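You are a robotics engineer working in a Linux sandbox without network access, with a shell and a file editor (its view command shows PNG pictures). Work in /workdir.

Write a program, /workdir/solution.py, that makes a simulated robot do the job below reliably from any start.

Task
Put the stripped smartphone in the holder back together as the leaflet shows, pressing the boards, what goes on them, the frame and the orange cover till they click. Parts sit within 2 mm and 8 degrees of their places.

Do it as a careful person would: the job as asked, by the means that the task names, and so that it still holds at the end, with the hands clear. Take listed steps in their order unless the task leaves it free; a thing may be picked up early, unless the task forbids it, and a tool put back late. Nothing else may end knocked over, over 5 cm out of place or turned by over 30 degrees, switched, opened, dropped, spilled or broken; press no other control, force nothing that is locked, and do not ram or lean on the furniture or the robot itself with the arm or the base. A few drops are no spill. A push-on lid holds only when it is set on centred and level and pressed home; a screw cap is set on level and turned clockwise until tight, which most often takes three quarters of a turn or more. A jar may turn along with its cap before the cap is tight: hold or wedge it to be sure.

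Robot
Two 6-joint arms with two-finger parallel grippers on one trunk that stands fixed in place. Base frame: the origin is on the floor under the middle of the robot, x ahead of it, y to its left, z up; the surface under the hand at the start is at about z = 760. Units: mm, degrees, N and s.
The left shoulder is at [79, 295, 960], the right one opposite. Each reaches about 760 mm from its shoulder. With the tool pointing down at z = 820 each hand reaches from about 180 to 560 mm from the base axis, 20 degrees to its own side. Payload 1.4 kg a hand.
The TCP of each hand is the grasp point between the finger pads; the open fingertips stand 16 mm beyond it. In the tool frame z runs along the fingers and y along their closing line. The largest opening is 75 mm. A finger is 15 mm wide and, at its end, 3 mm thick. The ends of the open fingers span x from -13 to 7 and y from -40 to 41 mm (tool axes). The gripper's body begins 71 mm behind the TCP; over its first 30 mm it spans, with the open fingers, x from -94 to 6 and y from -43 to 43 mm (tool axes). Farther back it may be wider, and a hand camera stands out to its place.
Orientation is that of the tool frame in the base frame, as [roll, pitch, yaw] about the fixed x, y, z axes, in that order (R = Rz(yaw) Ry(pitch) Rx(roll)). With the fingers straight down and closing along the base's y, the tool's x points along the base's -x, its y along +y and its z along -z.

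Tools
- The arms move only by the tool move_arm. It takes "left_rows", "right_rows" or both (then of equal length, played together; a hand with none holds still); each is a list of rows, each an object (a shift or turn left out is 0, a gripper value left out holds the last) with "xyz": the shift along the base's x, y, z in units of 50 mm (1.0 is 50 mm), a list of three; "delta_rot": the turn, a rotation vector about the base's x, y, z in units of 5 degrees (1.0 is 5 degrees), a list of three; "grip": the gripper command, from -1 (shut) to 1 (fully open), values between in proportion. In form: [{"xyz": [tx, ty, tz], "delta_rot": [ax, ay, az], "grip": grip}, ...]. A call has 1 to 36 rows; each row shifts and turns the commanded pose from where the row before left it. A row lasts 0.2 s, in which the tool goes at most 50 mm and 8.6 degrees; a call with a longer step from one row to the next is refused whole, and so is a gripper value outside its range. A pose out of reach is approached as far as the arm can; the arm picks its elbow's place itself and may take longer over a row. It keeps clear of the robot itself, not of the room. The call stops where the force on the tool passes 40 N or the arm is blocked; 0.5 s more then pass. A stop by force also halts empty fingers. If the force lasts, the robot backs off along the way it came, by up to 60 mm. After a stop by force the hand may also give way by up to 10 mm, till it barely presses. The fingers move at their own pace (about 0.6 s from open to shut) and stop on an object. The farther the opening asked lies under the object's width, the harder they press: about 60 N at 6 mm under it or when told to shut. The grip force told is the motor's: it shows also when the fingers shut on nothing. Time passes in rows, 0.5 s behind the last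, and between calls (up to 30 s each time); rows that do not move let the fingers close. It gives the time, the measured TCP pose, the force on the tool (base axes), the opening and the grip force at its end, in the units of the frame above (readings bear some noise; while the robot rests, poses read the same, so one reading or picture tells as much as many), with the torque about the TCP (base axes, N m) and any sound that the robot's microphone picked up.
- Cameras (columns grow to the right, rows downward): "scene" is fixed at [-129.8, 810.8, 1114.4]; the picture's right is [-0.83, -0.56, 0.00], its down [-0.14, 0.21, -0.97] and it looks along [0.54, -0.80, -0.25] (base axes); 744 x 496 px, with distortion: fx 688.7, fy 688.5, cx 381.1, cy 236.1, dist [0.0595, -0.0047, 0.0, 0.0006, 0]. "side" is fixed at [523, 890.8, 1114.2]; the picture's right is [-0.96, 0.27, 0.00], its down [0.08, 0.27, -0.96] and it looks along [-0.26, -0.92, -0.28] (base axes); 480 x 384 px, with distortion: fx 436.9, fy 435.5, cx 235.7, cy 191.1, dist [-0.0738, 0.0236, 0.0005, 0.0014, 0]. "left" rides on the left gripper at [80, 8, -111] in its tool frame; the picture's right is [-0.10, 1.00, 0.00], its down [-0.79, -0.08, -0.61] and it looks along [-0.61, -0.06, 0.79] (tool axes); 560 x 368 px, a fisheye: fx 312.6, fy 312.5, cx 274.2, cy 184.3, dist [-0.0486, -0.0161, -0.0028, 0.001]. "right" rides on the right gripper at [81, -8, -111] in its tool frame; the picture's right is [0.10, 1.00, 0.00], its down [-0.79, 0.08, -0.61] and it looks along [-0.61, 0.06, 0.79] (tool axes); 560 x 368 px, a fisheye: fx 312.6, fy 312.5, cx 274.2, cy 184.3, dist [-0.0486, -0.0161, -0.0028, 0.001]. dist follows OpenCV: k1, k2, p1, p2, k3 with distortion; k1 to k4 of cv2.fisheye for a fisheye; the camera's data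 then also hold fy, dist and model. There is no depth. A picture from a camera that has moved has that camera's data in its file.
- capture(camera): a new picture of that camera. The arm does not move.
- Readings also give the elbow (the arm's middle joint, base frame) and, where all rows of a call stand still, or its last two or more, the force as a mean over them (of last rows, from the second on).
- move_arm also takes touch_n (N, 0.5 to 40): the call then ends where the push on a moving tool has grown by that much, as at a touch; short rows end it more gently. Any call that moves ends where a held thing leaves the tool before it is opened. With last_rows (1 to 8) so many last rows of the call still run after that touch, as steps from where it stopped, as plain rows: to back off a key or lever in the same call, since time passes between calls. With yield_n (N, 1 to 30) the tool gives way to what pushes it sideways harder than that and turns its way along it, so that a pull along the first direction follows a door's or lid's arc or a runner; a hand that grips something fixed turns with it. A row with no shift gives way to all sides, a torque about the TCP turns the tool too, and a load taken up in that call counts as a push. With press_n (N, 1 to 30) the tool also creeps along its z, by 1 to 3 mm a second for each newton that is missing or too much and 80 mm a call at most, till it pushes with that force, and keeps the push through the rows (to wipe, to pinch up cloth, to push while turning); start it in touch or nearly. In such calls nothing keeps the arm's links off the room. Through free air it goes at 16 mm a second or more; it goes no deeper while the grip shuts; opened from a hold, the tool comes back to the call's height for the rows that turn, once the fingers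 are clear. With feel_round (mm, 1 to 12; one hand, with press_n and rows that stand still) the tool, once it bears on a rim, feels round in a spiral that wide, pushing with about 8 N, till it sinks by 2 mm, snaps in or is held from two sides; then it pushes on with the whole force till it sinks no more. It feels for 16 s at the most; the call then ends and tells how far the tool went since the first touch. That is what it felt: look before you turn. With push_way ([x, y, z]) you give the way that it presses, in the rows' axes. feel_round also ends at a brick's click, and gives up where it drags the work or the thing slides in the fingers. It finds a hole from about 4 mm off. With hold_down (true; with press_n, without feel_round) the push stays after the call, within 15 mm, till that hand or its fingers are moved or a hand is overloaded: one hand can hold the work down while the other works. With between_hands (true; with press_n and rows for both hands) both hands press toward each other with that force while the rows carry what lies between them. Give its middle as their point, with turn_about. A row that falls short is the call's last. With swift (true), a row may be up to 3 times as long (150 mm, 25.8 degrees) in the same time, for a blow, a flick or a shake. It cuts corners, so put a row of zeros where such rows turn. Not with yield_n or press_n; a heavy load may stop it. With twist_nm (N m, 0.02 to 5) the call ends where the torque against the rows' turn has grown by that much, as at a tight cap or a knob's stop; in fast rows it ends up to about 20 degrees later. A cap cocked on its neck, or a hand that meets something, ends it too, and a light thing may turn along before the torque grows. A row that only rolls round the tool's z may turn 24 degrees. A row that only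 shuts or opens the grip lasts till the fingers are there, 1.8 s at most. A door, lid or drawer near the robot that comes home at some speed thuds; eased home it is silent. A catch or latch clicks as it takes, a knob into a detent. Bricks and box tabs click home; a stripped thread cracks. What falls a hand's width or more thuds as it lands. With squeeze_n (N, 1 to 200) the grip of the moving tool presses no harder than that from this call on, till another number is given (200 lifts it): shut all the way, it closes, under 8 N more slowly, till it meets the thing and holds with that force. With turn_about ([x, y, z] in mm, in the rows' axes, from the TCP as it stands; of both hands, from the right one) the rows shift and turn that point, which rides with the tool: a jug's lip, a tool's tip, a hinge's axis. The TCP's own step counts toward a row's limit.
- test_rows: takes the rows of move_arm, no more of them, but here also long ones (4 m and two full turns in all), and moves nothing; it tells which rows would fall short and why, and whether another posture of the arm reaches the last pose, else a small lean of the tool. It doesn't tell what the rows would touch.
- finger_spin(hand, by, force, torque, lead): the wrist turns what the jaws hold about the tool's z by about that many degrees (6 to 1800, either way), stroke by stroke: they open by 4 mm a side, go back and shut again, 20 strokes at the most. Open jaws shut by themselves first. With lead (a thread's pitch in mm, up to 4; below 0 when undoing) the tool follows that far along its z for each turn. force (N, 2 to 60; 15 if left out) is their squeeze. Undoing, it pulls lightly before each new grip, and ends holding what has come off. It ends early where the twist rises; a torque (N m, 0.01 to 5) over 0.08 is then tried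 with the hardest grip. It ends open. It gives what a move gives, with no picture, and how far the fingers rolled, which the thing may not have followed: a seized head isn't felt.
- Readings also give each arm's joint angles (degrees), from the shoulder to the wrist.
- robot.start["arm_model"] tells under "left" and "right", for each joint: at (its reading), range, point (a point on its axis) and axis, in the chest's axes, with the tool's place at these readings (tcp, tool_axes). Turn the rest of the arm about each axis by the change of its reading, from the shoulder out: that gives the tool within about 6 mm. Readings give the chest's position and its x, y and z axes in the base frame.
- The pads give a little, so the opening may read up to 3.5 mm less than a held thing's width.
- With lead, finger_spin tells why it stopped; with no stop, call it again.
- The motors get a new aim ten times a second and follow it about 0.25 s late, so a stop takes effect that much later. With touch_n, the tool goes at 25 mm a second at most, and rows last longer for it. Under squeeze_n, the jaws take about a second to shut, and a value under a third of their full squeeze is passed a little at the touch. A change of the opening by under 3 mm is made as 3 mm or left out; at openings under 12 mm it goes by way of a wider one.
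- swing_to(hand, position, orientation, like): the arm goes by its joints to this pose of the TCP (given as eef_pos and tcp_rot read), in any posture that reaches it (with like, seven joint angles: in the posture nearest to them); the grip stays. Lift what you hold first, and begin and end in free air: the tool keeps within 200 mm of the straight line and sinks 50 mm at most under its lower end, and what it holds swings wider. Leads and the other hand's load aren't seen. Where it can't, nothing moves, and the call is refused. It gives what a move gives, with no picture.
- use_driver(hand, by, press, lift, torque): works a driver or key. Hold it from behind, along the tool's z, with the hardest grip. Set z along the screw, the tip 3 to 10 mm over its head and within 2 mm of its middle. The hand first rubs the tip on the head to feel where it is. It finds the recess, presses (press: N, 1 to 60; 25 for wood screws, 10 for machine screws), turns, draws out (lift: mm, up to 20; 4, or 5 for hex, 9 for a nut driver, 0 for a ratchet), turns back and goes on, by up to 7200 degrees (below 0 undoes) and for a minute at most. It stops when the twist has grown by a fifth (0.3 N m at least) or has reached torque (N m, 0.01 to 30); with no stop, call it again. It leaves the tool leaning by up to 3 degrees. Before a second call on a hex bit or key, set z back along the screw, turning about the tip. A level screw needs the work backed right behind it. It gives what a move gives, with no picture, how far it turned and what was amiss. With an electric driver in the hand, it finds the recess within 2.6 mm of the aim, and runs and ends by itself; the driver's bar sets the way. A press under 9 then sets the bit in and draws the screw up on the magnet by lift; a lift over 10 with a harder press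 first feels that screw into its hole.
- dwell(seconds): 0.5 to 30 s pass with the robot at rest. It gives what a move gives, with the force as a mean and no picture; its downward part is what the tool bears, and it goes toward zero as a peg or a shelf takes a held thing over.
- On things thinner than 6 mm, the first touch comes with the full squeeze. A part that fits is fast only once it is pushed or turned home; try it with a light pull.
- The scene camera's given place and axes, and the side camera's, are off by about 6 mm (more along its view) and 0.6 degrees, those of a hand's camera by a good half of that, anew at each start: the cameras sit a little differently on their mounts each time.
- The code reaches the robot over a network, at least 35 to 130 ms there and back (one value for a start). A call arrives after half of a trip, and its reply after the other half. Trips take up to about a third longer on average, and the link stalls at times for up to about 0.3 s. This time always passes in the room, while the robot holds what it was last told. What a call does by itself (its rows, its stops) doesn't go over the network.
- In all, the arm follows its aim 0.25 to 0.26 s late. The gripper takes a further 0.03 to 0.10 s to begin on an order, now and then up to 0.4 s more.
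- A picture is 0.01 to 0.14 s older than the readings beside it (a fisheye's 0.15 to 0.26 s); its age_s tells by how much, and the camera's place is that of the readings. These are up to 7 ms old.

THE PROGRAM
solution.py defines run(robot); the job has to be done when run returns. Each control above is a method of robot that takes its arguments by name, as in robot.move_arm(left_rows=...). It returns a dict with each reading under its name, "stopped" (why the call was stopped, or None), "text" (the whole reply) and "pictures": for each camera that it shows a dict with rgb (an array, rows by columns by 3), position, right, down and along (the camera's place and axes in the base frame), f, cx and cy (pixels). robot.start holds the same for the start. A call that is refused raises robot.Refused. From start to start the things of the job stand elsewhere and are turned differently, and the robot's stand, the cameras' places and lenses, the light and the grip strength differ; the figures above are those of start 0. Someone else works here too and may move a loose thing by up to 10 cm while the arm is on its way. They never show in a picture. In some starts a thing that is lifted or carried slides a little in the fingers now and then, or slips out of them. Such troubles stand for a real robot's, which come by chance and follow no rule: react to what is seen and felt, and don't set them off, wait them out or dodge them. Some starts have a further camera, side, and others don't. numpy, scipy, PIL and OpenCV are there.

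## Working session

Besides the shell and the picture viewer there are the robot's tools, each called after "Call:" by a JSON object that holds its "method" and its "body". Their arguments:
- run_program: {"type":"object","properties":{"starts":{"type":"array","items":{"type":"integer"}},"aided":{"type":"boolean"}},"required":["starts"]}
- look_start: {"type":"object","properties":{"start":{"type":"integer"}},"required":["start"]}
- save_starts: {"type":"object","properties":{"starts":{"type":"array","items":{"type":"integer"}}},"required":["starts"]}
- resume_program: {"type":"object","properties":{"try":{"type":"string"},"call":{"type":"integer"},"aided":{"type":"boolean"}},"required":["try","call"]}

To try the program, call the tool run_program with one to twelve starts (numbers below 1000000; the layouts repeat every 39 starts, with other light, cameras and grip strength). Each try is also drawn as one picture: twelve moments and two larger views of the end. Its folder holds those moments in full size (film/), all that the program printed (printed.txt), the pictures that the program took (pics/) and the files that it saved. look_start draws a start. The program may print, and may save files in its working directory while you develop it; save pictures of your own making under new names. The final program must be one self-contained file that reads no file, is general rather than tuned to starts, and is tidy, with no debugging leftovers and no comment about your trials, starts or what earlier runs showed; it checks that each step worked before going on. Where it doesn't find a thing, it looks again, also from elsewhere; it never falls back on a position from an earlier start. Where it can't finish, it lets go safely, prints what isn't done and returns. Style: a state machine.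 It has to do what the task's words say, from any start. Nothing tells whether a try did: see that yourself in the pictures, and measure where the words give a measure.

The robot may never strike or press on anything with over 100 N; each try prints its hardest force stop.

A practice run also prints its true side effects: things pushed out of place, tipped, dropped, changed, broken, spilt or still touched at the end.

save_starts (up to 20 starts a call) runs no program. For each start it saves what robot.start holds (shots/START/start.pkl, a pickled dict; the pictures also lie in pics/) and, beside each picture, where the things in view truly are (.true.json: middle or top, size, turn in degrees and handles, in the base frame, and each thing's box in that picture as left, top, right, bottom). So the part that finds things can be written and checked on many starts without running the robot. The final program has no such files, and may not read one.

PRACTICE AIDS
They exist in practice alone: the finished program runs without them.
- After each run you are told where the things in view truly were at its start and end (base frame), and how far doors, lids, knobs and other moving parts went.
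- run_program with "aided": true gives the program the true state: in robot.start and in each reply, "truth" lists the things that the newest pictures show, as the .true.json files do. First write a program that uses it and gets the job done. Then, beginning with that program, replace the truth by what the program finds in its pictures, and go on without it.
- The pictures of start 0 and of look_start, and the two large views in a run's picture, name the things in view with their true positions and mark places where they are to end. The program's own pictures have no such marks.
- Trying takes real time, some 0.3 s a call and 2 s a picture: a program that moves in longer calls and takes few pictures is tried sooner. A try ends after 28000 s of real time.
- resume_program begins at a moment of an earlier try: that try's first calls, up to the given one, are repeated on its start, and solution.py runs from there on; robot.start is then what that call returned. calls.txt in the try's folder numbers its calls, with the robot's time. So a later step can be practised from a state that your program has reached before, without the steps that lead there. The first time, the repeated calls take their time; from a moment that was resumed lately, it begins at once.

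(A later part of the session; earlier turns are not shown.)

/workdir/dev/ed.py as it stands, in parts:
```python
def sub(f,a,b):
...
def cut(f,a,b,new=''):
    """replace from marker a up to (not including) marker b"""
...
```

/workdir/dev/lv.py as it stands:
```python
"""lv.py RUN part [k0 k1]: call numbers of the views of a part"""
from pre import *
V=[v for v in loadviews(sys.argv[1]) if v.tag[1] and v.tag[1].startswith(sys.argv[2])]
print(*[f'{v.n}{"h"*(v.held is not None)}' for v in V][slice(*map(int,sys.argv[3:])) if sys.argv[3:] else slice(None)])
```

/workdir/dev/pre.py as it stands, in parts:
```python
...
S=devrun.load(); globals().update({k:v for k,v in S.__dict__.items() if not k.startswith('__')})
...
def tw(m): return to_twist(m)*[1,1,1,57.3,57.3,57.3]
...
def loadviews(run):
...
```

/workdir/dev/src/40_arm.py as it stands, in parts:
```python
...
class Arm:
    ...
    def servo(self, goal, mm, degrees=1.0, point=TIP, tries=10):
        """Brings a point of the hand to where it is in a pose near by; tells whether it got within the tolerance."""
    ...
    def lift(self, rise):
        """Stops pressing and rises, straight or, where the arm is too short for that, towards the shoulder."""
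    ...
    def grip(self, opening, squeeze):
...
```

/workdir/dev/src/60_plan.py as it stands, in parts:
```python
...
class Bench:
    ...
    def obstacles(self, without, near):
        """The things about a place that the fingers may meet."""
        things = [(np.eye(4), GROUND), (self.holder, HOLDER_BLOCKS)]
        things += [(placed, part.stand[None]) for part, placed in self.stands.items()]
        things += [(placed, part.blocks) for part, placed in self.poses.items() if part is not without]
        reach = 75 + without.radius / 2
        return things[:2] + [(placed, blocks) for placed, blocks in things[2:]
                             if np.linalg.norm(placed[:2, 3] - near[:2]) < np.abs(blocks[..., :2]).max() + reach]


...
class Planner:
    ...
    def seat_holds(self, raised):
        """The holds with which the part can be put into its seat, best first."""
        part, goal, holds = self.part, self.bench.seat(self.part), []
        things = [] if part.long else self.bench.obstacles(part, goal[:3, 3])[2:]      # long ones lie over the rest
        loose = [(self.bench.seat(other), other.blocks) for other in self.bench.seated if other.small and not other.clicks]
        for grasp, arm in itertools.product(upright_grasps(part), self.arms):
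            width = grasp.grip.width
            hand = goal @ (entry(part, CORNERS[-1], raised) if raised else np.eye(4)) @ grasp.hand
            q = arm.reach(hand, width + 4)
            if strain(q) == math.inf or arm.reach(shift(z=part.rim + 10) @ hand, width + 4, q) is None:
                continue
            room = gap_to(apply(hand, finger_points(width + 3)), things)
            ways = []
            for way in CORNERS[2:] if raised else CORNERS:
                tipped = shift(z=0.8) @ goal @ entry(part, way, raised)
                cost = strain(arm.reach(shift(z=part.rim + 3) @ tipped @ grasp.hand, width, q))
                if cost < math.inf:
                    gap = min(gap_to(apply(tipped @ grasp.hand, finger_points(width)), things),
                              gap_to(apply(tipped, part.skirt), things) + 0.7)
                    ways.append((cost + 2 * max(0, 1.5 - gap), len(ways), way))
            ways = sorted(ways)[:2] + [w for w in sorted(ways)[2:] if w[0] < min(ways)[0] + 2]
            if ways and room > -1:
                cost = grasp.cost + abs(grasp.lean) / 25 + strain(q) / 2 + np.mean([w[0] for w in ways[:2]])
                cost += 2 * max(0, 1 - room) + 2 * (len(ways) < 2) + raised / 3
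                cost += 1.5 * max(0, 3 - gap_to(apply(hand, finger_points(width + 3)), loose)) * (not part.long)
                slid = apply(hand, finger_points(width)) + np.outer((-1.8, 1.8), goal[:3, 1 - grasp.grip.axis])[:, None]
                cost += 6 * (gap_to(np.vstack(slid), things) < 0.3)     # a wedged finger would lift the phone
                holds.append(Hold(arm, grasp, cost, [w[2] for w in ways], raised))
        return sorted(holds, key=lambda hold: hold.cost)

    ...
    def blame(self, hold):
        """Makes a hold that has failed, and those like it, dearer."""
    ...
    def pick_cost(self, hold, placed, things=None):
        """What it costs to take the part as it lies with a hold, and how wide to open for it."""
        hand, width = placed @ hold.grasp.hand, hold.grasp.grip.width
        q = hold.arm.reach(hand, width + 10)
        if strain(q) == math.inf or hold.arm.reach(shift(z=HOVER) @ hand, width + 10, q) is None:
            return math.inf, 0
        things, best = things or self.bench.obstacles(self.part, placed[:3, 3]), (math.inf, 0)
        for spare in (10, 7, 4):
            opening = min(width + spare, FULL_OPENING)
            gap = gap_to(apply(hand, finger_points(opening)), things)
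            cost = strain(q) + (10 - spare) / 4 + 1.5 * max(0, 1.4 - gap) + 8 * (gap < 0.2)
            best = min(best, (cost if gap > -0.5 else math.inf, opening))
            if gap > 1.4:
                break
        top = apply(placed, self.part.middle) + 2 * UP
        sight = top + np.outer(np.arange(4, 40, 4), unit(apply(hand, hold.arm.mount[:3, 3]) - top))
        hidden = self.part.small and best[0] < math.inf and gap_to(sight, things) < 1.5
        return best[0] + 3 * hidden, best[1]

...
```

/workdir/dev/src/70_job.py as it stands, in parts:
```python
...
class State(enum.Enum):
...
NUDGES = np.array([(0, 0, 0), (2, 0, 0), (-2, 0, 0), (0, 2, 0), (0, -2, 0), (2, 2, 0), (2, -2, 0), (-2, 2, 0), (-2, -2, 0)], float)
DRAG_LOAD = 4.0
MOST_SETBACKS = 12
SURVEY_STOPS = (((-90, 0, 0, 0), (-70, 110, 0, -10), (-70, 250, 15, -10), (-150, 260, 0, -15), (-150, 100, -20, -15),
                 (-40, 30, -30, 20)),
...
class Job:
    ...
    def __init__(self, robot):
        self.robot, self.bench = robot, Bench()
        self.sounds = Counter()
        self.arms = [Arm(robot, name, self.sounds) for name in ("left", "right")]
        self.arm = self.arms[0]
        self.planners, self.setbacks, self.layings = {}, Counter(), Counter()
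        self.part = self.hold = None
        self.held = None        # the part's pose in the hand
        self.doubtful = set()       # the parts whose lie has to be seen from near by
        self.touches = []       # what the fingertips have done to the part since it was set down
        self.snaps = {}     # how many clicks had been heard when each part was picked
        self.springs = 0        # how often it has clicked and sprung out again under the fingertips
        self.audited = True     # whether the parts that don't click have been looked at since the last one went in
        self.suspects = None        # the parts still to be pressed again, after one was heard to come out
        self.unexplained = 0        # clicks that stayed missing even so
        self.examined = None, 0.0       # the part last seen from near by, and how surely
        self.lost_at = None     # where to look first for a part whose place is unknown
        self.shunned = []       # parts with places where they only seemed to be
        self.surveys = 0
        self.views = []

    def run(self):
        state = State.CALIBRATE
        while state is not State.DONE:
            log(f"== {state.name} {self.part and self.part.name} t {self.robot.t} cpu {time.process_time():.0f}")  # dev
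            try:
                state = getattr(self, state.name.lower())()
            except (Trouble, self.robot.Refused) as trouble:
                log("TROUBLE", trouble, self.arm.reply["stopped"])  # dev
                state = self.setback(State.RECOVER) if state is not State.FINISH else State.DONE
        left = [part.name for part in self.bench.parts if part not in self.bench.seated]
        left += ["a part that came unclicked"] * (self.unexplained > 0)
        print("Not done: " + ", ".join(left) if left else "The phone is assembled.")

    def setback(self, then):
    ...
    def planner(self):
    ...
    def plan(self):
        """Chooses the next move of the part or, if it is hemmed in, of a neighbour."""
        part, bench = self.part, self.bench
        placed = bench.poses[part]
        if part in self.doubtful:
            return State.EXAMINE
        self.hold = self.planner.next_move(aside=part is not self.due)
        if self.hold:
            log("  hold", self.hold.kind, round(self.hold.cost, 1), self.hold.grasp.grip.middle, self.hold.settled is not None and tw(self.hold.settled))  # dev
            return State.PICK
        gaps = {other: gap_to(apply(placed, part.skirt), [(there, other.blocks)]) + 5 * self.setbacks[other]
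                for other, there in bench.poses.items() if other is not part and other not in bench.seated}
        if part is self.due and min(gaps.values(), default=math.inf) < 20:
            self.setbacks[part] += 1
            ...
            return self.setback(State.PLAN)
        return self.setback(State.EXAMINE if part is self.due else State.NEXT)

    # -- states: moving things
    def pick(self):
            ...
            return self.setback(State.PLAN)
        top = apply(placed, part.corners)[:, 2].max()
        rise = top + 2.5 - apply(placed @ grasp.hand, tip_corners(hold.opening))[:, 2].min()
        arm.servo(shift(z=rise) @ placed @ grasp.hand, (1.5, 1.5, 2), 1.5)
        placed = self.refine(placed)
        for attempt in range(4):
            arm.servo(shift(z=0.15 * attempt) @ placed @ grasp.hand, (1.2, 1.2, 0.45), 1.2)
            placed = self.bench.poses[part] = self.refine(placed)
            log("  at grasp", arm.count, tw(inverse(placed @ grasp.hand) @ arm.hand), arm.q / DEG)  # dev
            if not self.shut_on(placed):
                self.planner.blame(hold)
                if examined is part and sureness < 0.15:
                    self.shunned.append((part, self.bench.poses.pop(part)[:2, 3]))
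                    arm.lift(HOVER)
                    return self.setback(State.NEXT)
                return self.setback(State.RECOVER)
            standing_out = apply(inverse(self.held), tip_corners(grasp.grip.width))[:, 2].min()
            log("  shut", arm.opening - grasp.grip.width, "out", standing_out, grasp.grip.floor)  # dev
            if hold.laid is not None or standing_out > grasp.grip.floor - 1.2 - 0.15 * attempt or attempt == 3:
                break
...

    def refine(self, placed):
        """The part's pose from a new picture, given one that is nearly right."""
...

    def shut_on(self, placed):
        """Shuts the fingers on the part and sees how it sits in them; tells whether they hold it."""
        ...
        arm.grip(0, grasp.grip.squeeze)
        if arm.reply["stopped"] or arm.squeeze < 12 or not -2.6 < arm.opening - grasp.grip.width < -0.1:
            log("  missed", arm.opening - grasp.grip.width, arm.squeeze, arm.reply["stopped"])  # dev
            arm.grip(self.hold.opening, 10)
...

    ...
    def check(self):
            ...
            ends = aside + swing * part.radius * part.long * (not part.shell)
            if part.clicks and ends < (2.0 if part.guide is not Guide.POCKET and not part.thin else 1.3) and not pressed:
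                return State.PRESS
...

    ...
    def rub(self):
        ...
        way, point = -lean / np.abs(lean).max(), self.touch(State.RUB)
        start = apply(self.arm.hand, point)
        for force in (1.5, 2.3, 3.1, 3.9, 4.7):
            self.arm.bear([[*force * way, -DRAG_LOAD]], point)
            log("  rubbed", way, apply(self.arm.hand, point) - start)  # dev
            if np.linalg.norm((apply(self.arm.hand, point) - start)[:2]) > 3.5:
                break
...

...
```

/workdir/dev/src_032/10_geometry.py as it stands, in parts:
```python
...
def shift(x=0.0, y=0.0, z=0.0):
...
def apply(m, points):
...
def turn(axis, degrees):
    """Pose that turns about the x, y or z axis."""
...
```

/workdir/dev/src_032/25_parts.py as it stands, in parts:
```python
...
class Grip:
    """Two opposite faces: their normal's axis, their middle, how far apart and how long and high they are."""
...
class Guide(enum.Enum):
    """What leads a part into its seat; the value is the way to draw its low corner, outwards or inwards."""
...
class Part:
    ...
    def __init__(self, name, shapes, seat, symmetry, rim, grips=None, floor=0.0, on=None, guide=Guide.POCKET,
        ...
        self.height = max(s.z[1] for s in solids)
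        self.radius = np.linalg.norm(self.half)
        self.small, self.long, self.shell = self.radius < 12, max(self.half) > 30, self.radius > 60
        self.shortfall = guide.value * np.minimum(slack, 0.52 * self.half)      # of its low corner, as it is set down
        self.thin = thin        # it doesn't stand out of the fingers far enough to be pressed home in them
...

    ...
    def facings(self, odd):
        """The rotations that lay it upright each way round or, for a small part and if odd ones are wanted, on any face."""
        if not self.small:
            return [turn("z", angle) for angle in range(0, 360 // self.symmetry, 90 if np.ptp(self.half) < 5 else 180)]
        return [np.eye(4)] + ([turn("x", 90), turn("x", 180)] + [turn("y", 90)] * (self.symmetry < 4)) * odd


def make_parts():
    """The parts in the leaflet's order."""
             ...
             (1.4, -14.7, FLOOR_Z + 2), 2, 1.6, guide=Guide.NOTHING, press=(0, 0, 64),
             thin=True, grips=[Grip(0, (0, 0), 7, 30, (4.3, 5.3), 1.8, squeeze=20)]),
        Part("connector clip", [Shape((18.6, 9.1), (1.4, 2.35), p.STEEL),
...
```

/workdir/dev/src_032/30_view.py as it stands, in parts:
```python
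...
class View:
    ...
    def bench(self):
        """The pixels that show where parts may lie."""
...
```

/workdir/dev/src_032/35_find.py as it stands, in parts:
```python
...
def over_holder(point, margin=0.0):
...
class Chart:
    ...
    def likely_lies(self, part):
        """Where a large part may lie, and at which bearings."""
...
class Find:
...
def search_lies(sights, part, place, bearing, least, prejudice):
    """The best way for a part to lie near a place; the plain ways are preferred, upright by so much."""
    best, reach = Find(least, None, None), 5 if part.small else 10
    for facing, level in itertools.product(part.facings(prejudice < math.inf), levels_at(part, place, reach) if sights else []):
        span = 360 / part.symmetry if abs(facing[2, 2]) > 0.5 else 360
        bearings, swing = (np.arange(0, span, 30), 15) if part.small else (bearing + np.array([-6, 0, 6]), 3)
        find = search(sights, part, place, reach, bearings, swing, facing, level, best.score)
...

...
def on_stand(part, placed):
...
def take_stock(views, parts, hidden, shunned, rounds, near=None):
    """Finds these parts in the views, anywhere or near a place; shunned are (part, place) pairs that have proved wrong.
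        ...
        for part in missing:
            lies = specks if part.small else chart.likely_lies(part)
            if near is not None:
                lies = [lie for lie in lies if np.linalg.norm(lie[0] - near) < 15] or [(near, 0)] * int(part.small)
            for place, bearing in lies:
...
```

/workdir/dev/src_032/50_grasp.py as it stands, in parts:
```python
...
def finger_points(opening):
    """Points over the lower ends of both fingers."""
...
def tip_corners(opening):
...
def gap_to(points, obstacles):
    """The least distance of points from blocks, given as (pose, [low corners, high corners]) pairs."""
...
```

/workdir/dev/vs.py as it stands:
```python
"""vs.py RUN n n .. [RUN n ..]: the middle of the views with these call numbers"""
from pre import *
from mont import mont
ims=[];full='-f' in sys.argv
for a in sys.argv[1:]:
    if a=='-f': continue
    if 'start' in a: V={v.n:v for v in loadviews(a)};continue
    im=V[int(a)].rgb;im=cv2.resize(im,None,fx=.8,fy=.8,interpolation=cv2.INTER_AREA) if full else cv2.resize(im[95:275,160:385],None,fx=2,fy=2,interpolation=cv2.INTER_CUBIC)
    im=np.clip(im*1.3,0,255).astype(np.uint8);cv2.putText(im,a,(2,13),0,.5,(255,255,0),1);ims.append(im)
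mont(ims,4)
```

```bash
cd /workdir/dev; cat > e6.py <<'EOF'
from ed import *
# A: approach with a check
cut('70','''        top = apply(placed, part.corners)[:, 2].max()
''','''            log("  at grasp"''','''        for attempt in range(4):
            placed = self.bench.poses[part] = self.surround(placed, 0.15 * attempt, attempt > 0)
''')
sub('70','''    def refine(self, placed):''','''    def surround(self, placed, higher, near):
        """Brings the open fingers round the part, from over it unless they are near; gives its pose as it is then seen."""
        arm, hand = self.arm, self.hold.grasp.hand
        for _ in range(3):
            if not near:
                top = apply(placed, self.part.corners)[:, 2].max()
                rise = top + 2.5 - apply(placed @ hand, tip_corners(self.hold.opening))[:, 2].min()
                arm.servo(shift(z=rise) @ placed @ hand, (1.5, 1.5, 2), 1.5)
                placed = self.refine(placed)
            arm.servo(shift(z=higher) @ placed @ hand, (1.2, 1.2, 0.45), 1.2)
            placed = self.refine(placed)
            miss = apply(arm.hand, TIP) - apply(placed @ hand, TIP)
            if np.linalg.norm(miss[:2]) < 2.3 and -1.2 < miss[2] < higher + 0.85:
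                break
            log("  off the grasp", arm.count, miss)  # dev
            near = np.linalg.norm(miss) < 2.3
        return placed

    def refine(self, placed):''')
sub('70','''            if hold.laid is not None or standing_out > grasp.grip.floor - 1.2 - 0.15 * attempt or attempt == 3:''',
'''            leeway = (2.7 if part.guide is Guide.NOTHING else 1.2) + 0.2 * attempt
            if hold.laid is not None or standing_out > grasp.grip.floor - leeway or attempt == 3:''')
# E: the can's sides
sub('70','''            if not self.shut_on(placed):
                self.planner.blame(hold)
''','''            if not self.shut_on(placed):
                if self.crosswise:
                    self.bench.poses[part] = placed @ turn("z", 90)
                    arm.lift(HOVER)
                    return self.setback(State.PLAN)
                self.planner.blame(hold)
''')
sub('70','''        if arm.reply["stopped"] or arm.squeeze < 12 or not -2.6 < arm.opening - grasp.grip.width < -0.1:
''','''        felt = arm.opening + PAD_GIVE
        self.crosswise = self.part.near_square and abs(felt - 2 * self.part.half[1 - grasp.grip.axis]) < 0.4
        if arm.reply["stopped"] or arm.squeeze < 12 or not -1.5 < felt - grasp.grip.width < 1 or self.crosswise:
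''')
sub('70','''        self.doubtful = set() ''','''        self.crosswise = False      # whether it felt as if it lay a quarter turn from how it looks
        self.doubtful = set() ''')
sub('70','''DRAG_LOAD = 4.0
''','''DRAG_LOAD = 4.0
PAD_GIVE = 1.1
''')
sub('25','''        self.shortfall =''','''        self.tumbles, self.near_square = self.radius < 17, symmetry == 2 and np.ptp(self.half) < 0.6
        self.shortfall =''')
# B: closing sweep
sub('60','''        for spare in (10, 7, 4):
            opening = min(width + spare, FULL_OPENING)
            gap = gap_to(apply(hand, finger_points(opening)), things)
''','''        gap_shut = gap_to(apply(hand, finger_points(width)), things)
        for spare in (10, 7, 4):
            opening = min(width + spare, FULL_OPENING)
            gap = min(gap_to(apply(hand, finger_points(opening)), things), gap_shut)
''')
sub('60','''            if gap > 1.4:
''','''            if gap >= min(1.4, gap_shut):
''')
sub('60','''        things += [(placed, part.blocks) for part, placed in self.poses.items() if part is not without]
''','''        things += [(placed, part.blocks + np.array([[-2], [2]]) * (part.tumbles and on_stand(part, placed)))     # a touch would fell it
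                   for part, placed in self.poses.items() if part is not without]
''')
# C: strip
sub('25','''thin=True, grips=[Grip(0, (0, 0), 7, 30, (4.3, 5.3), 1.8, squeeze=20)]),''',
'''thin=True, grips=[Grip(0, (0, 0), 7, 30, (4.3, 5.3), floor, cost, 20) for floor, cost in ((1.8, 0), (3.2, 4))]),''')
sub('70','''ends < (2.0 if part.guide is not Guide.POCKET and not part.thin else 1.3)''','''ends < (1.3 if part.guide is Guide.POCKET else 2.0)''')
sub('70','''        return self.setback(State.EXAMINE if part is self.due else State.NEXT)
''','''        if part is self.due and over_holder(placed[:3, 3]):
            self.touches = self.touches[-1:]
            return self.setback(State.PRESS if part.clicks and self.touches != [State.PRESS] else State.RUB)
        return self.setback(State.EXAMINE if part is self.due else State.NEXT)
''')
sub('70','''        if part is self.due and min(gaps.values(), default=math.inf) < 20:''','''        if part is self.due and min(gaps.values(), default=math.inf) < 20 and not over_holder(placed[:3, 3]):''')
sub('70','''        start = apply(self.arm.hand, point)
        for force in (1.5''','''        start = apply(self.arm.hand, point)
        far = 3.5 if self.part.guide is Guide.POCKET else np.linalg.norm(off[:2])
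        for force in (1.5''')
sub('70','''(apply(self.arm.hand, point) - start)[:2]) > 3.5:''','''(apply(self.arm.hand, point) - start)[:2]) > far:''')
# D: a clip on its side
sub('25','''        """The rotations that lay it upright each way round or, for a small part and if odd ones are wanted, on any face."""
        if not self.small:
''','''        """The rotations that lay it upright each way round or, if it can tumble and odd ones are wanted, on any face."""
        if not self.speck(odd):
''')
sub('25','''[turn("y", 90)] * (self.symmetry < 4)) * odd
''','''[turn("y", 90)] * (self.symmetry < 4 and self.small)) * odd

    def speck(self, odd):
        """Whether its outline tells too little of its bearing."""
        return self.small or self.tumbles and odd
''')
sub('35','''    best, reach = Find(least, None, None), 5 if part.small else 10
    for facing, level in itertools.product(part.facings(prejudice < math.inf), ''','''    best, reach, odd = Find(least, None, None), 5 if part.small else 10, prejudice < math.inf
    for facing, level in itertools.product(part.facings(odd), ''')
sub('35','''(np.arange(0, span, 30), 15) if part.small else''','''(np.arange(0, span, 30), 15) if part.speck(odd) else''')
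sub('35','''            lies = specks if part.small else chart.likely_lies(part)
''','''            speck = part.speck(prejudice < math.inf)
            lies = specks * int(speck) + ([] if part.small else chart.likely_lies(part))
''')
sub('35','''[(near, 0)] * int(part.small)''','''[(near, 0)] * int(speck)''')
# G
sub('70','''            except (Trouble, self.robot.Refused) as trouble:
''','''            except Exception as trouble:        # whatever it is, the hand is freed and the part taken up anew
                if not isinstance(trouble, Trouble): log("CRASH", __import__("traceback").format_exc()); print("CRASH", repr(trouble))  # dev
''')
EOF
python e6.py; sed -n '/def pick(self)/,/def surround/p' src/70_job.py; cat ed.py; cat > t_clip.py <<'EOF'
from pre import *
V={v.n:v for v in loadviews('032_start205')};views=[V[n] for n in(677,679,681)]
part=[p for p in make_parts() if 'clip' in p.name][0];t=time.time()
st=[apply(shift(-97,-75,6.8),part.stand_corners)];S.DEBUG=1
for hid in([HOLDER_CORNERS],[HOLDER_CORNERS]+st):
    f=take_stock(views,[part],hid,[],[(-.05+.3,True,.04)],np.array([-99.8,-75]));print({p.name:(x.score,x.level,tw(x.pose)) for p,x in f.items()},time.time()-t)
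EOF
python t_clip.py
```

```text
    def pick(self):
        part, hold = self.part, self.hold
        arm, grasp, placed = self.use(hold.arm), hold.grasp, hold.turned
        arm.travel(arm.joints_for(shift(z=HOVER) @ placed @ grasp.hand), hold.opening)
        (examined, sureness), self.examined = self.examined, (None, 0.0)
        seen = self.spot([self.look()], placed, 8)
        if seen is None and examined is not part:
            return self.setback(State.CHECK if over_holder(placed[:3, 3]) and self.setbacks[part] % 2 else State.EXAMINE)
        placed = placed if seen is None else seen
        self.bench.poses[part] = placed
        if self.planner.pick_cost(hold, placed)[0] == math.inf:
            return self.setback(State.PLAN)
        for attempt in range(4):
            placed = self.bench.poses[part] = self.surround(placed, 0.15 * attempt, attempt > 0)
            log("  at grasp", arm.count, tw(inverse(placed @ grasp.hand) @ arm.hand), arm.q / DEG)  # dev
            if not self.shut_on(placed):
                if self.crosswise:
                    self.bench.poses[part] = placed @ turn("z", 90)
                    arm.lift(HOVER)
                    return self.setback(State.PLAN)
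                self.planner.blame(hold)
                if examined is part and sureness < 0.15:
                    self.shunned.append((part, self.bench.poses.pop(part)[:2, 3]))
                    arm.lift(HOVER)
                    return self.setback(State.NEXT)
                return self.setback(State.RECOVER)
            standing_out = apply(inverse(self.held), tip_corners(grasp.grip.width))[:, 2].min()
            log("  shut", arm.opening - grasp.grip.width, "out", standing_out, grasp.grip.floor)  # dev
            leeway = (2.7 if part.guide is Guide.NOTHING else 1.2) + 0.2 * attempt
            if hold.laid is not None or standing_out > grasp.grip.floor - leeway or attempt == 3:
                break
            if not lies_plainly(part, placed) or over_holder(placed[:3, 3]):      # it can't be let go here
                self.hold = hold = self.planner.lay_down([replace(hold, cost=0.0)]) or hold
                break
            placed = shift(*(arm.hand @ self.held)[:2, 3] - placed[:2, 3]) @ placed
            arm.grip(hold.opening, 10)     # it has ridden up between the fingers
        del self.bench.poses[part]
        self.lost_at = None
        arm.lift(HOVER)
        return State.INSERT if hold.laid is None else State.LAY_DOWN

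    def surround(self, placed, higher, near):
def sub(f,a,b):
    import glob
    f=glob.glob(f'/workdir/dev/src/{f}*')[0];s=open(f).read();assert s.count(a)==1,(f,s.count(a),a);open(f,'w').write(s.replace(a,b))
def cut(f,a,b,new=''):
    """replace from marker a up to (not including) marker b"""
    import glob
    f=glob.glob(f'/workdir/dev/src/{f}*')[0];s=open(f).read();assert s.count(a)==1,(f,s.count(a),a);i=s.index(a);j=s.index(b,i+1) if b else len(s);open(f,'w').write(s[:i]+new+s[j:])Traceback (most recent call last):
  File "/workdir/dev/t_clip.py", line 6, in <module>
    f=take_stock(views,[part],hid,[],[(-.05+.3,True,.04)],np.array([-99.8,-75]));print({p.name:(x.score,x.level,tw(x.pose)) for p,x in f.items()},time.time()-t)
  File "/workdir/dev/src/35_find.py", line 255, in take_stock
    find = search_lies(best_sights(sights, part, place), part, place, bearing, least, prejudice)
  File "/workdir/dev/src/35_find.py", line 213, in search_lies
    for facing, level in itertools.product(part.facings(odd), levels_at(part, place, reach) if sights else []):
                                           ~~~~~~~~~~~~^^^^^
  File "/workdir/dev/src/25_parts.py", line 169, in facings
    return [np.eye(4)] + ([turn("x", 90), turn("x", 180)] + [turn("y", 90)] * (self.symmetry < 4 and self.small)) * odd
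                                                            ~~~~~~~~~~~~~~~~^~~~~~~~~~~~~~~~~~~~~~~~~~~~~~~~~~~~
TypeError: can't multiply sequence by non-int of type 'numpy.bool'
```

```bash
cd /workdir/dev; python - <<'EOF'
from ed import *
sub('25','self.radius = np.linalg.norm(self.half)','self.radius = math.hypot(*self.half)')
EOF
python t_clip.py; ./lg 032_start197 "AUDIT shield\|AUDIT wide\|AUDIT main\|AUDIT link\|AUDIT loud" 14 | cut -c1-150; grep -n "== AUDIT\|sight selfie" ../runs/032_start197/log.txt | sed 's/  */ /g' | head -20
```

```text
0.04 connector clip [-94. -82.] 0.33 0.0 [0. 1. 0.]
{'connector clip': (np.float64(0.3265602097516666), 0.0, array([-105.33,  -80.66,    4.55,   89.98,    2.63,    2.63]))} 1.4988079071044922
0.04 connector clip [-94. -82.] 0.39 0.0 [0. 1. 0.]
{'connector clip': (np.float64(0.387944903053598), 0.0, array([-105.33,  -80.2 ,    4.55,   89.98,    2.63,    2.63]))} 2.4811415672302246
== AUDIT link strip t 1808.4
 fits [0.68 0.68 0.67 0.67 0.66] [0.5 -0.08 0.1 1.05 -1.22 -0.49]
 sight headphone module score 0.68 [0.4 -0.11 0.02 0.01 -0. -0.59]
 fits [0.11 0.54 0.35 0.35 0.03] [-0.18 0.31 3.38 -0.24 10.1 -0.01]
 sight selfie camera score 0.54 [-0.18 0.31 3.38 -0.24 10.1 -0.01]
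== CHECK selfie camera t 1813.8
 fits [0.18 0.32 0.29 0.3 0.16] [-2.75 0.28 3.56 1.11 0.33 2.49]
 sight selfie camera score 0.32 [0.66 0.04 -0. -0. 0.01 1.09]
== AUDIT link strip t 1822.1
 fits [0.65 0.65 0.66 0.46 0.64] [0.42 -0.12 0.12 0.44 -1.4 0.22]
 sight headphone module score 0.66 [0.31 -0.07 0.02 0.01 -0.01 0.48]
 fits [0.97 0.96 0.9 1.01 1. ] [0.19 -0.29 0.07 -0.49 2.57 0.27]
 sight earpiece score 1.01 [0.33 -0.23 0. -0. 0.01 -0.81]
 fits [0.79 0.79 0.32 -0. 0.73] [-0.47 -0.08 0.32 -0.63 -0.07 -0. ]
67: sight selfie camera score 1.05 [-0.53 0.15 0.03 0. 0. -0.12]
170:== AUDIT charging board t 515.2 cpu 59
174: sight selfie camera score 0.39 [ 0.45 -0.8 0. 0.01 0. 0.42]
599:== AUDIT link strip t 1808.4 cpu 152
603: sight selfie camera score 0.54 [-0.18 0.31 3.38 -0.24 10.1 -0.01]
606: sight selfie camera score 0.32 [ 0.66 0.04 -0. -0. 0.01 1.09]
608:== AUDIT link strip t 1822.1 cpu 153
616: sight selfie camera score 0.53 [-0.83 0.34 3.41 -0.83 12.77 0.97]
```

```bash
cd /workdir/dev; sed -n 68,178p ../runs/032_start197/log.txt | grep -v "near share\|NEXT\|held share" | sed 's/ cpu [0-9]*//; s/  */ /g; s/\[ /[/g' | cut -c1-130 | head -75; python lv.py 032_start197 earpiece; python lv.py 032_start197 charging 0 5
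```

```text
== PLAN earpiece t 201.6
 hold ('right', 1, 0, 2) -1.3 (0, 0) False
== PICK earpiece t 201.6
 spot 1.0 [-0.79 0.42 0. 0. 0. 2.68]
 at grasp 10 [-4.72 0.57 -1.11 -0.52 -0.61 -1.42] [11.53 40.37 95.41 28.47 100.63 29.45]
 missed -6.95 0.1 None
== RECOVER earpiece t 228.5
 lift short 14.2 15
== EXAMINE earpiece t 232.1
 examined earpiece 0.75 0.0 [21.02 -218.88 0. 0. 0. 156.71]
== PLAN earpiece t 243.1
 hold ('right', 1, 0, 3) -0.9 (0, 0) False
== PICK earpiece t 243.1
 spot 0.87 [0.38 -0.76 0. 0. -0. -1.34]
 at grasp 1 [0.83 -0.77 -0.47 0.14 0.04 -0.25] [13.04 35.09 107.98 13.77 106.81 30.35]
 shut -1.15 out 1.8 3.0
== INSERT earpiece t 262.1
 q [44.56 52.52 65.91 40.14 109.44 38.56]
 landed 6 [-0.2 0.68 3.82] -> [-0.71 -0.54 -0.3 ] yaw 0.4
 dragged 0 [-1.13 3.51]
 dragged 1 [2.82]
 cornered [1. -1.] [2.85 0.22 -0.14] yaw -0.4
 lift short 3.22 7.1
 landed 2 [-0.49 -0.43 4.58] -> [0.28 -0.95 0.2 ] yaw 0.7
 dragged 1 [0.38 1.2 1.7 2.37 2.62 3. 3.32 3.53]
 dragged 0 [-0.73 -0.35 0.57 1.34 2.1 2.41 2.92 3.76]
 cornered [-1. 1.] [-1.38 -1.81 0.08] yaw 0.7
 landed 1 [-1.15 -0.6 4.24] -> [0.08 0.95 1.54] yaw -0.5
 dragged 0 [1.11 1.5 1.8 2.32 2.93]
 dragged 1 [-1.21 -0.18 2.51]
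 cornered [-1. -1.] [-1.35 0.48 0.51] yaw -0.4
 level [-3.11 -10.67 0.56 -1.21 1.31 -0.34]
 landed 3 [-0.3 0.37 2.64] -> [-0.75 -1.11 0.48] yaw -0.6
 dragged 1 [-0.62 0.49 1.22 1.76 2.19 2.74 3.15 3.58]
 dragged 0 [-2.26 -1.2 3.35]
 cornered [1. 1.] [2.93 0.38 -0.02] yaw -0.7
 landed 4 [-0.63 0.07 3.48] -> [-0.07 -0.44 -0.14] yaw 0.4
 dragged 0 [-0.8 4.03]
 dragged 1 [2.83]
 cornered [1. -1.] [3.58 0.32 0.03] yaw -0.4
== LAY_DOWN earpiece t 378.3
 opened 9.85 0.1 [-0.1 0.1 -0. ] {'snap': 0, 'pop': 0}
== PLAN earpiece t 395.7
 hold ('left', 1, 0, 0) -3.5 (0, 0) False
== PICK earpiece t 395.7
 spot 1.12 [-1.46 1.42 -0. 0. -0. -2.68]
 at grasp 5 [0.98 0.09 -0.13 -0.42 -0.02 0.27] [47.07 40.68 95.4 45.51 89.08 104.87]
 shut -1.15 out 2.45 3.0
== INSERT earpiece t 418.1
 q [29.07 67.86 34.4 78.09 89.29 27.48]
 landed 3 [-0.62 0.4 4.16] -> [-0.06 0.48 0.59] yaw 0.6
 dragged 0 [1.42]
 dragged 1 [2.95]
 cornered [-1. 1.] [0.28 0.11 0.07] yaw 0.5
 level [-0.28 0.24 -0.3 -0.81 -0.2 -0.08]
 opened 8.85 0.1 [0.1 -0.4 0. ] {'snap': 0, 'pop': 0}
== CHECK earpiece t 444.8
 fits [1.15 1.15 1.02 0.7 1.14] [-0.71 0.53 0.32 0.8 -0.36 0.04]
 sight earpiece score 1.15 [-0.6 0.33 0.02 -0. -0.01 -0.3 ]
== PLAN vibration motor t 451.4
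 hold ('right', 0, -90, 0) -4.9 (0, 0) False
== PICK vibration motor t 451.4
 spot 0.54 [-0.5 0.14 0. 0. 0. -13.34]
== PLAN vibration motor t 461.9
 hold ('right', 0, -90, 0) -4.9 (0, 0) False
== PICK vibration motor t 461.9
 spot 0.53 [0.13 -0.87 -0. -0. -0. 19.98]
 at grasp 2 [0.23 0.12 -0.7 0.04 0.27 -0.05] [23.2 21.62 128.41 31.78 89.24 78.18]
 shut -1.25 out 3.38 3.0
== INSERT vibration motor t 476.2
 q [24.38 50.31 69.92 61. 89.5 112.48]
 landed 1 [0.09 -0.04 4.75] -> [-0.91 0.49 -0.14] yaw 0.6
 dragged 0 [-0.43 0.11 0.43 1.71 2.54 3.08 3.51 4.02]
 dragged 1 [1.63]
 cornered [1. -1.] [0.53 0.06 -1.78] yaw 0.6
128 131 142 148 150 152 154 160 162 164h 167h 169h 177h 183h 188h 192h 211h 216h 219h 230h 233h 237h 242h 256h 262h 268h 274h 277h 289 292 298 300h 303h 308h 313h 318h 321h 326 328
375 377 379 381 383
```

```bash
cd /workdir/dev; python vs.py 032_start197 169 183 192 216 219 237 242 308 326 375 377 379
```

```text
(no output)
```

View /tmp/a.png

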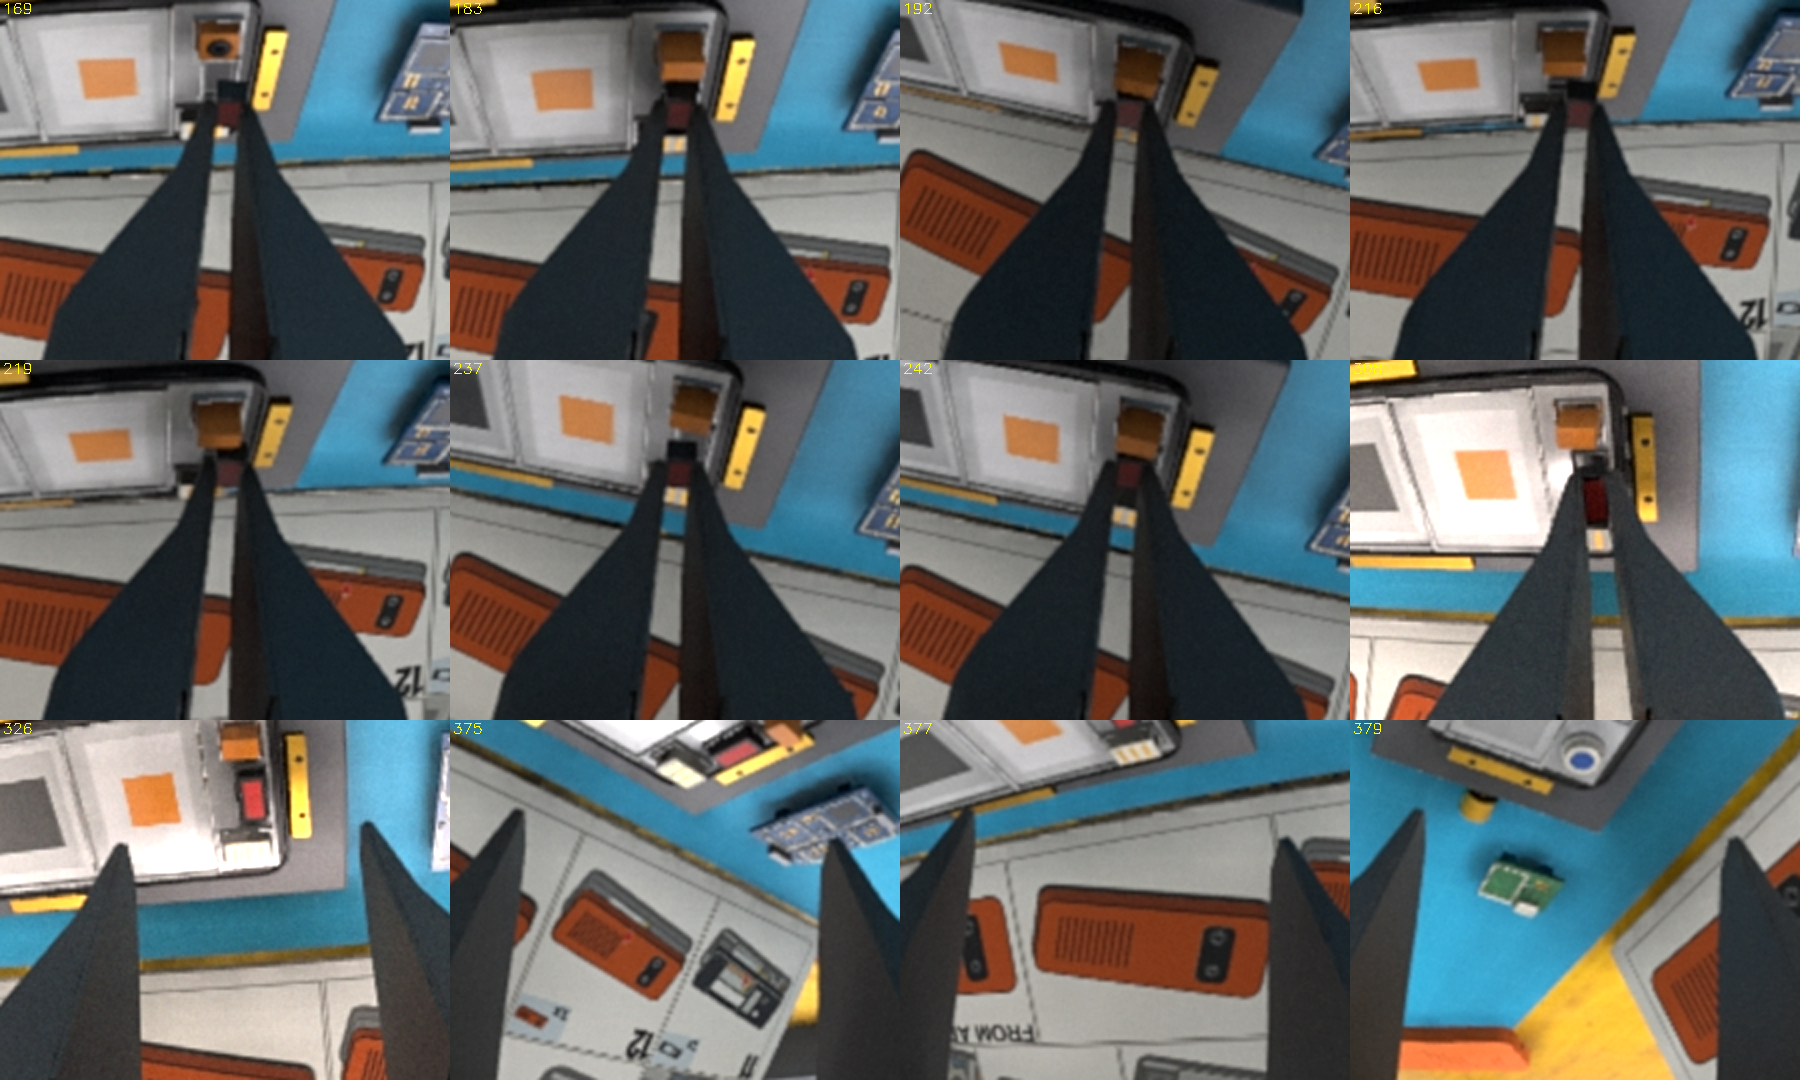

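```bash
cd /workdir/dev; python rn.py 032_start197 166 187 | cut -c1-150; python vs.py 032_start197 167 169 177 183
```

```text
166 265.7 r 15   d [-24.3 279.9  13.9] [457.8  50.2 820.9] [ 44.5  52.5  65.9  40.1 109.4  38.5] F [-1.8 -1.4 -0.2] w 5.8 51.6  
167 cap | 168 267.6 r 6   d [-2.2 -1.  -9.1] [454.8  48.4 812.9] [41.3 51.2 69.8 37.  99.2 39.7] F [-2.6 -2.4  0.4] w 5.8 51.1  
169 cap | 170 269.1 r 3   d [ 1.1  0.2 -4.1] [457.5  49.9 807.6] [41.1 52.6 68.5 37.  98.8 39.7] F [0.1 0.2 0.9] w 5.8 51.1  
171 270.4 r 3   d [-1.1 -0.8  0.5] [454.3  47.2 805.8] [41.1 52.6 68.7 37.8 98.8 39.7] F [0.2 0.9 0.3] w 5.8 51.3  
172 271.5 r 3   d [1.1 1.  1.9] [455.1  47.7 808.1] [41.  52.3 68.8 37.5 98.6 39.6] F [-0.9 -0.6  0.4] w 5.8 51.2  
173 272.7 r 3   d [0.6 0.6 0.2] [457.1  49.6 809.1] [41.  52.3 68.6 37.2 98.6 39.5] F [ 0.8  0.2 -1.5] w 5.8 51.6  
174 273.9 r 3   d [-0.8 -0.7 -0.5] [456.7  49.6 808.9] [41.1 52.3 68.6 37.2 98.6 39.5] F [-1.4 -1.7  0.1] w 5.8 51.1  
175 275.1 r 3   d [-0.5 -0.7 -0.4] [456.2  49.3 808.5] [41.1 52.3 68.8 37.2 98.6 39.5] F [-0.4  0.4  0.2] w 5.8 51.3  
176 276.7 r 5   d [ 0.   0.2 -7.3] [455.   49.1 804.5] [41.2 52.6 69.  36.9 98.6 39.6] F [1.  1.7 2.5] w 5.8 51.0  
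177 cap | 178 277.8 r 2   d [-13.  -10.5 -15.2] [454.   48.3 804. ] [41.1 52.7 68.9 37.2 98.5 39.5] F [-2.6 -2.6  3.4] w 5.8 51.7  
179 278.8 r 2   d [13.5  1.2  4.8] [457.1  46.9 804.4] [41.  52.7 68.9 36.9 99.  39.5] F [-0.8  0.3  1.8] w 5.8 51.4  
180 279.8 r 2   d [ 4.7 -0.4 -1.4] [461.5  46.  804. ] [40.7 52.8 69.  36.1 99.4 39.5] F [-1.3 -1.5  1.9] w 5.8 51.3  
181 280.8 r 2   d [ -5.1 -13.1  -2.4] [461.7  45.3 803.9] [40.7 52.8 69.  36.2 99.5 39.4] F [-1.7  0.7  1.7] w 5.8 51.0  
182 281.8 r 2   d [-0.1 -1.4 -0.4] [461.8  45.2 803.9] [40.7 52.8 69.  36.2 99.5 39.4] F [-0.3  1.7  3. ] w 5.8 50.8  
183 cap | 184 283.5 r 5   d [ 5.7 19.8 24.5] [458.   43.5 807.9] [40.7 52.4 68.6 37.9 99.3 39.5] F [-0.7 -0.6 -0.5] w 5.8 50.9  
185 284.7 r 3   d [ 0.  -0.   3.2] [461.1  45.  814.7] [40.6 52.2 67.4 38.7 99.3 39.5] F [-2.5 -1.8  0.3] w 5.8 51.6  
186 287.1 r 9   d [-2.9  5.1 -3.2] [457.6  48.9 806.8] [ 47.2  57.   61.6  42.9 118.4  38.4] F [1.6 1.3 0.4] w 5.8 51.7  
187 288.3 r 3   d [0.3 0.7 3.3] [458.1  49.3 812. ] [ 47.2  56.4  61.7  43.1 118.4  38.1] F [4.9 5.  0. ] w 5.8 51.0  
```

View /tmp/a.png

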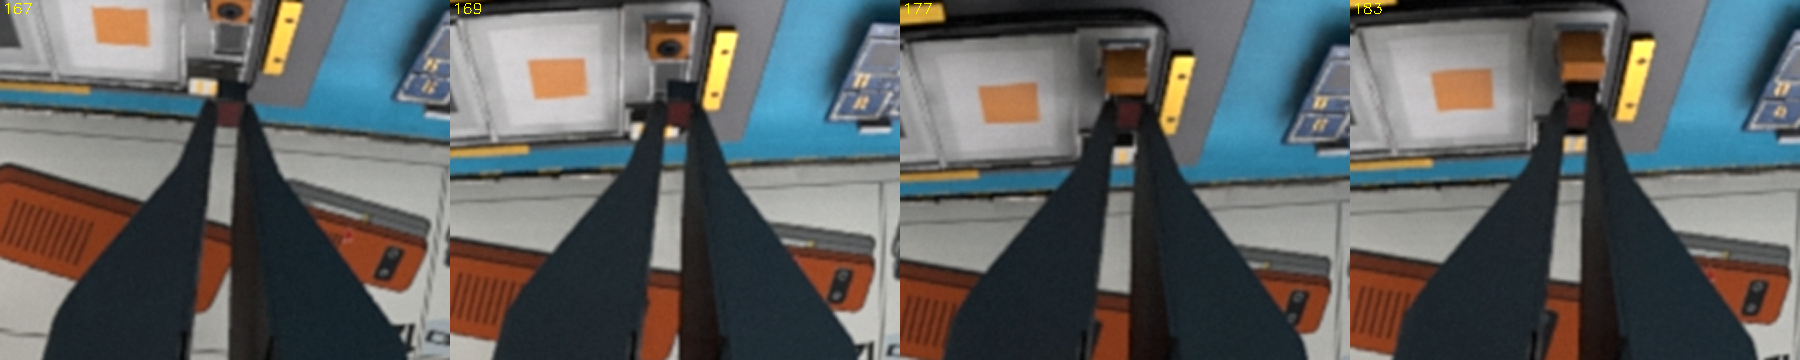

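```bash
cd /workdir/dev; python - <<'EOF'
from ed import *
sub('60','''                    ways.append((cost + 2 * max(0, 1.5 - gap), len(ways), way))
''','''                    fingers = apply(shift(z=-1.8) @ tipped @ grasp.hand, finger_points(width))      # it may ride up in them
                    cost += 2 * max(0, 1.5 - gap) + 2.5 * max(0, 2.5 - gap_to(fingers, loose)) * (not part.long)
                    ways.append((cost, len(ways), way))
''')
EOF
cat t_holds.py; sed -n 1,25p t_plan.py
```

```text
from t_plan import *
for s in map(int,sys.argv[1:]):
    arms,b=stub(s);print('start',s,O[s])
    for p in b.parts:
        if p.name.split()[0] in ('link','mid','rear','battery','connector'):
            pl=Planner(b,arms,p)
            print(f'  {p.name:18}',len(pl.holds),[(*h.kind,round(float(h.cost),1),len(h.ways),h.raised,round(h.arm.reach(b.seat(p)@entry(p,h.ways[0],h.raised)@h.grasp.hand,20)[2]/DEG)) for h in pl.holds[:3]])
        b.poses[p]=b.seat(p)
from pre import *
from cam import O
def true_pose(part,TR):
    t=[t for n,t in TR.items() if n.endswith(part.name)][0]
    z=6.8 if part.on_stand else t['foot_top_z'][0]-766
    return shift(*t['w'][:2],z)@turn('z',t['yaw']+90),t['tilt']
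FLIP=-1 if '-f' in sys.argv else 1
sys.argv=[a for a in sys.argv if a!='-f']
def stub(s):
    st=pickle.load(open(f'/workdir/shots/{s}/start.pkl','rb'))
    arms=[Arm(devrun.Stub(st),n,Counter()) for n in('left','right')]
    for a in arms:a.base=inverse(shift(O[s][0]-15,O[s][1]-135,766))
    b=Bench();TR=truth(s)
    for p in b.parts:
        q,tilt=true_pose(p,TR)
        if tilt>60: q=resting(p,q@turn('y',FLIP*90 if tilt<130 else 180),q[:2,3],TABLE_Z)
        elif tilt>2: q=resting(p,q,q[:2,3],None)
        b.note(p,q)
    return arms,b
d=lambda h:h and (*h.kind,round(float(h.cost),1),h.opening)+(() if h.laid is None else('->',*h.settled[:2,3].round().tolist(),round(heading(h.settled)),quarter_turns(h.settled)))
if __name__=='__main__':
  for s in map(int,sys.argv[1:]):
    arms,b=stub(s);print('start',s,O[s]);T=time.time()
    for p in b.parts:
        t=time.time();pl=Planner(b,arms,p);out=[]
```

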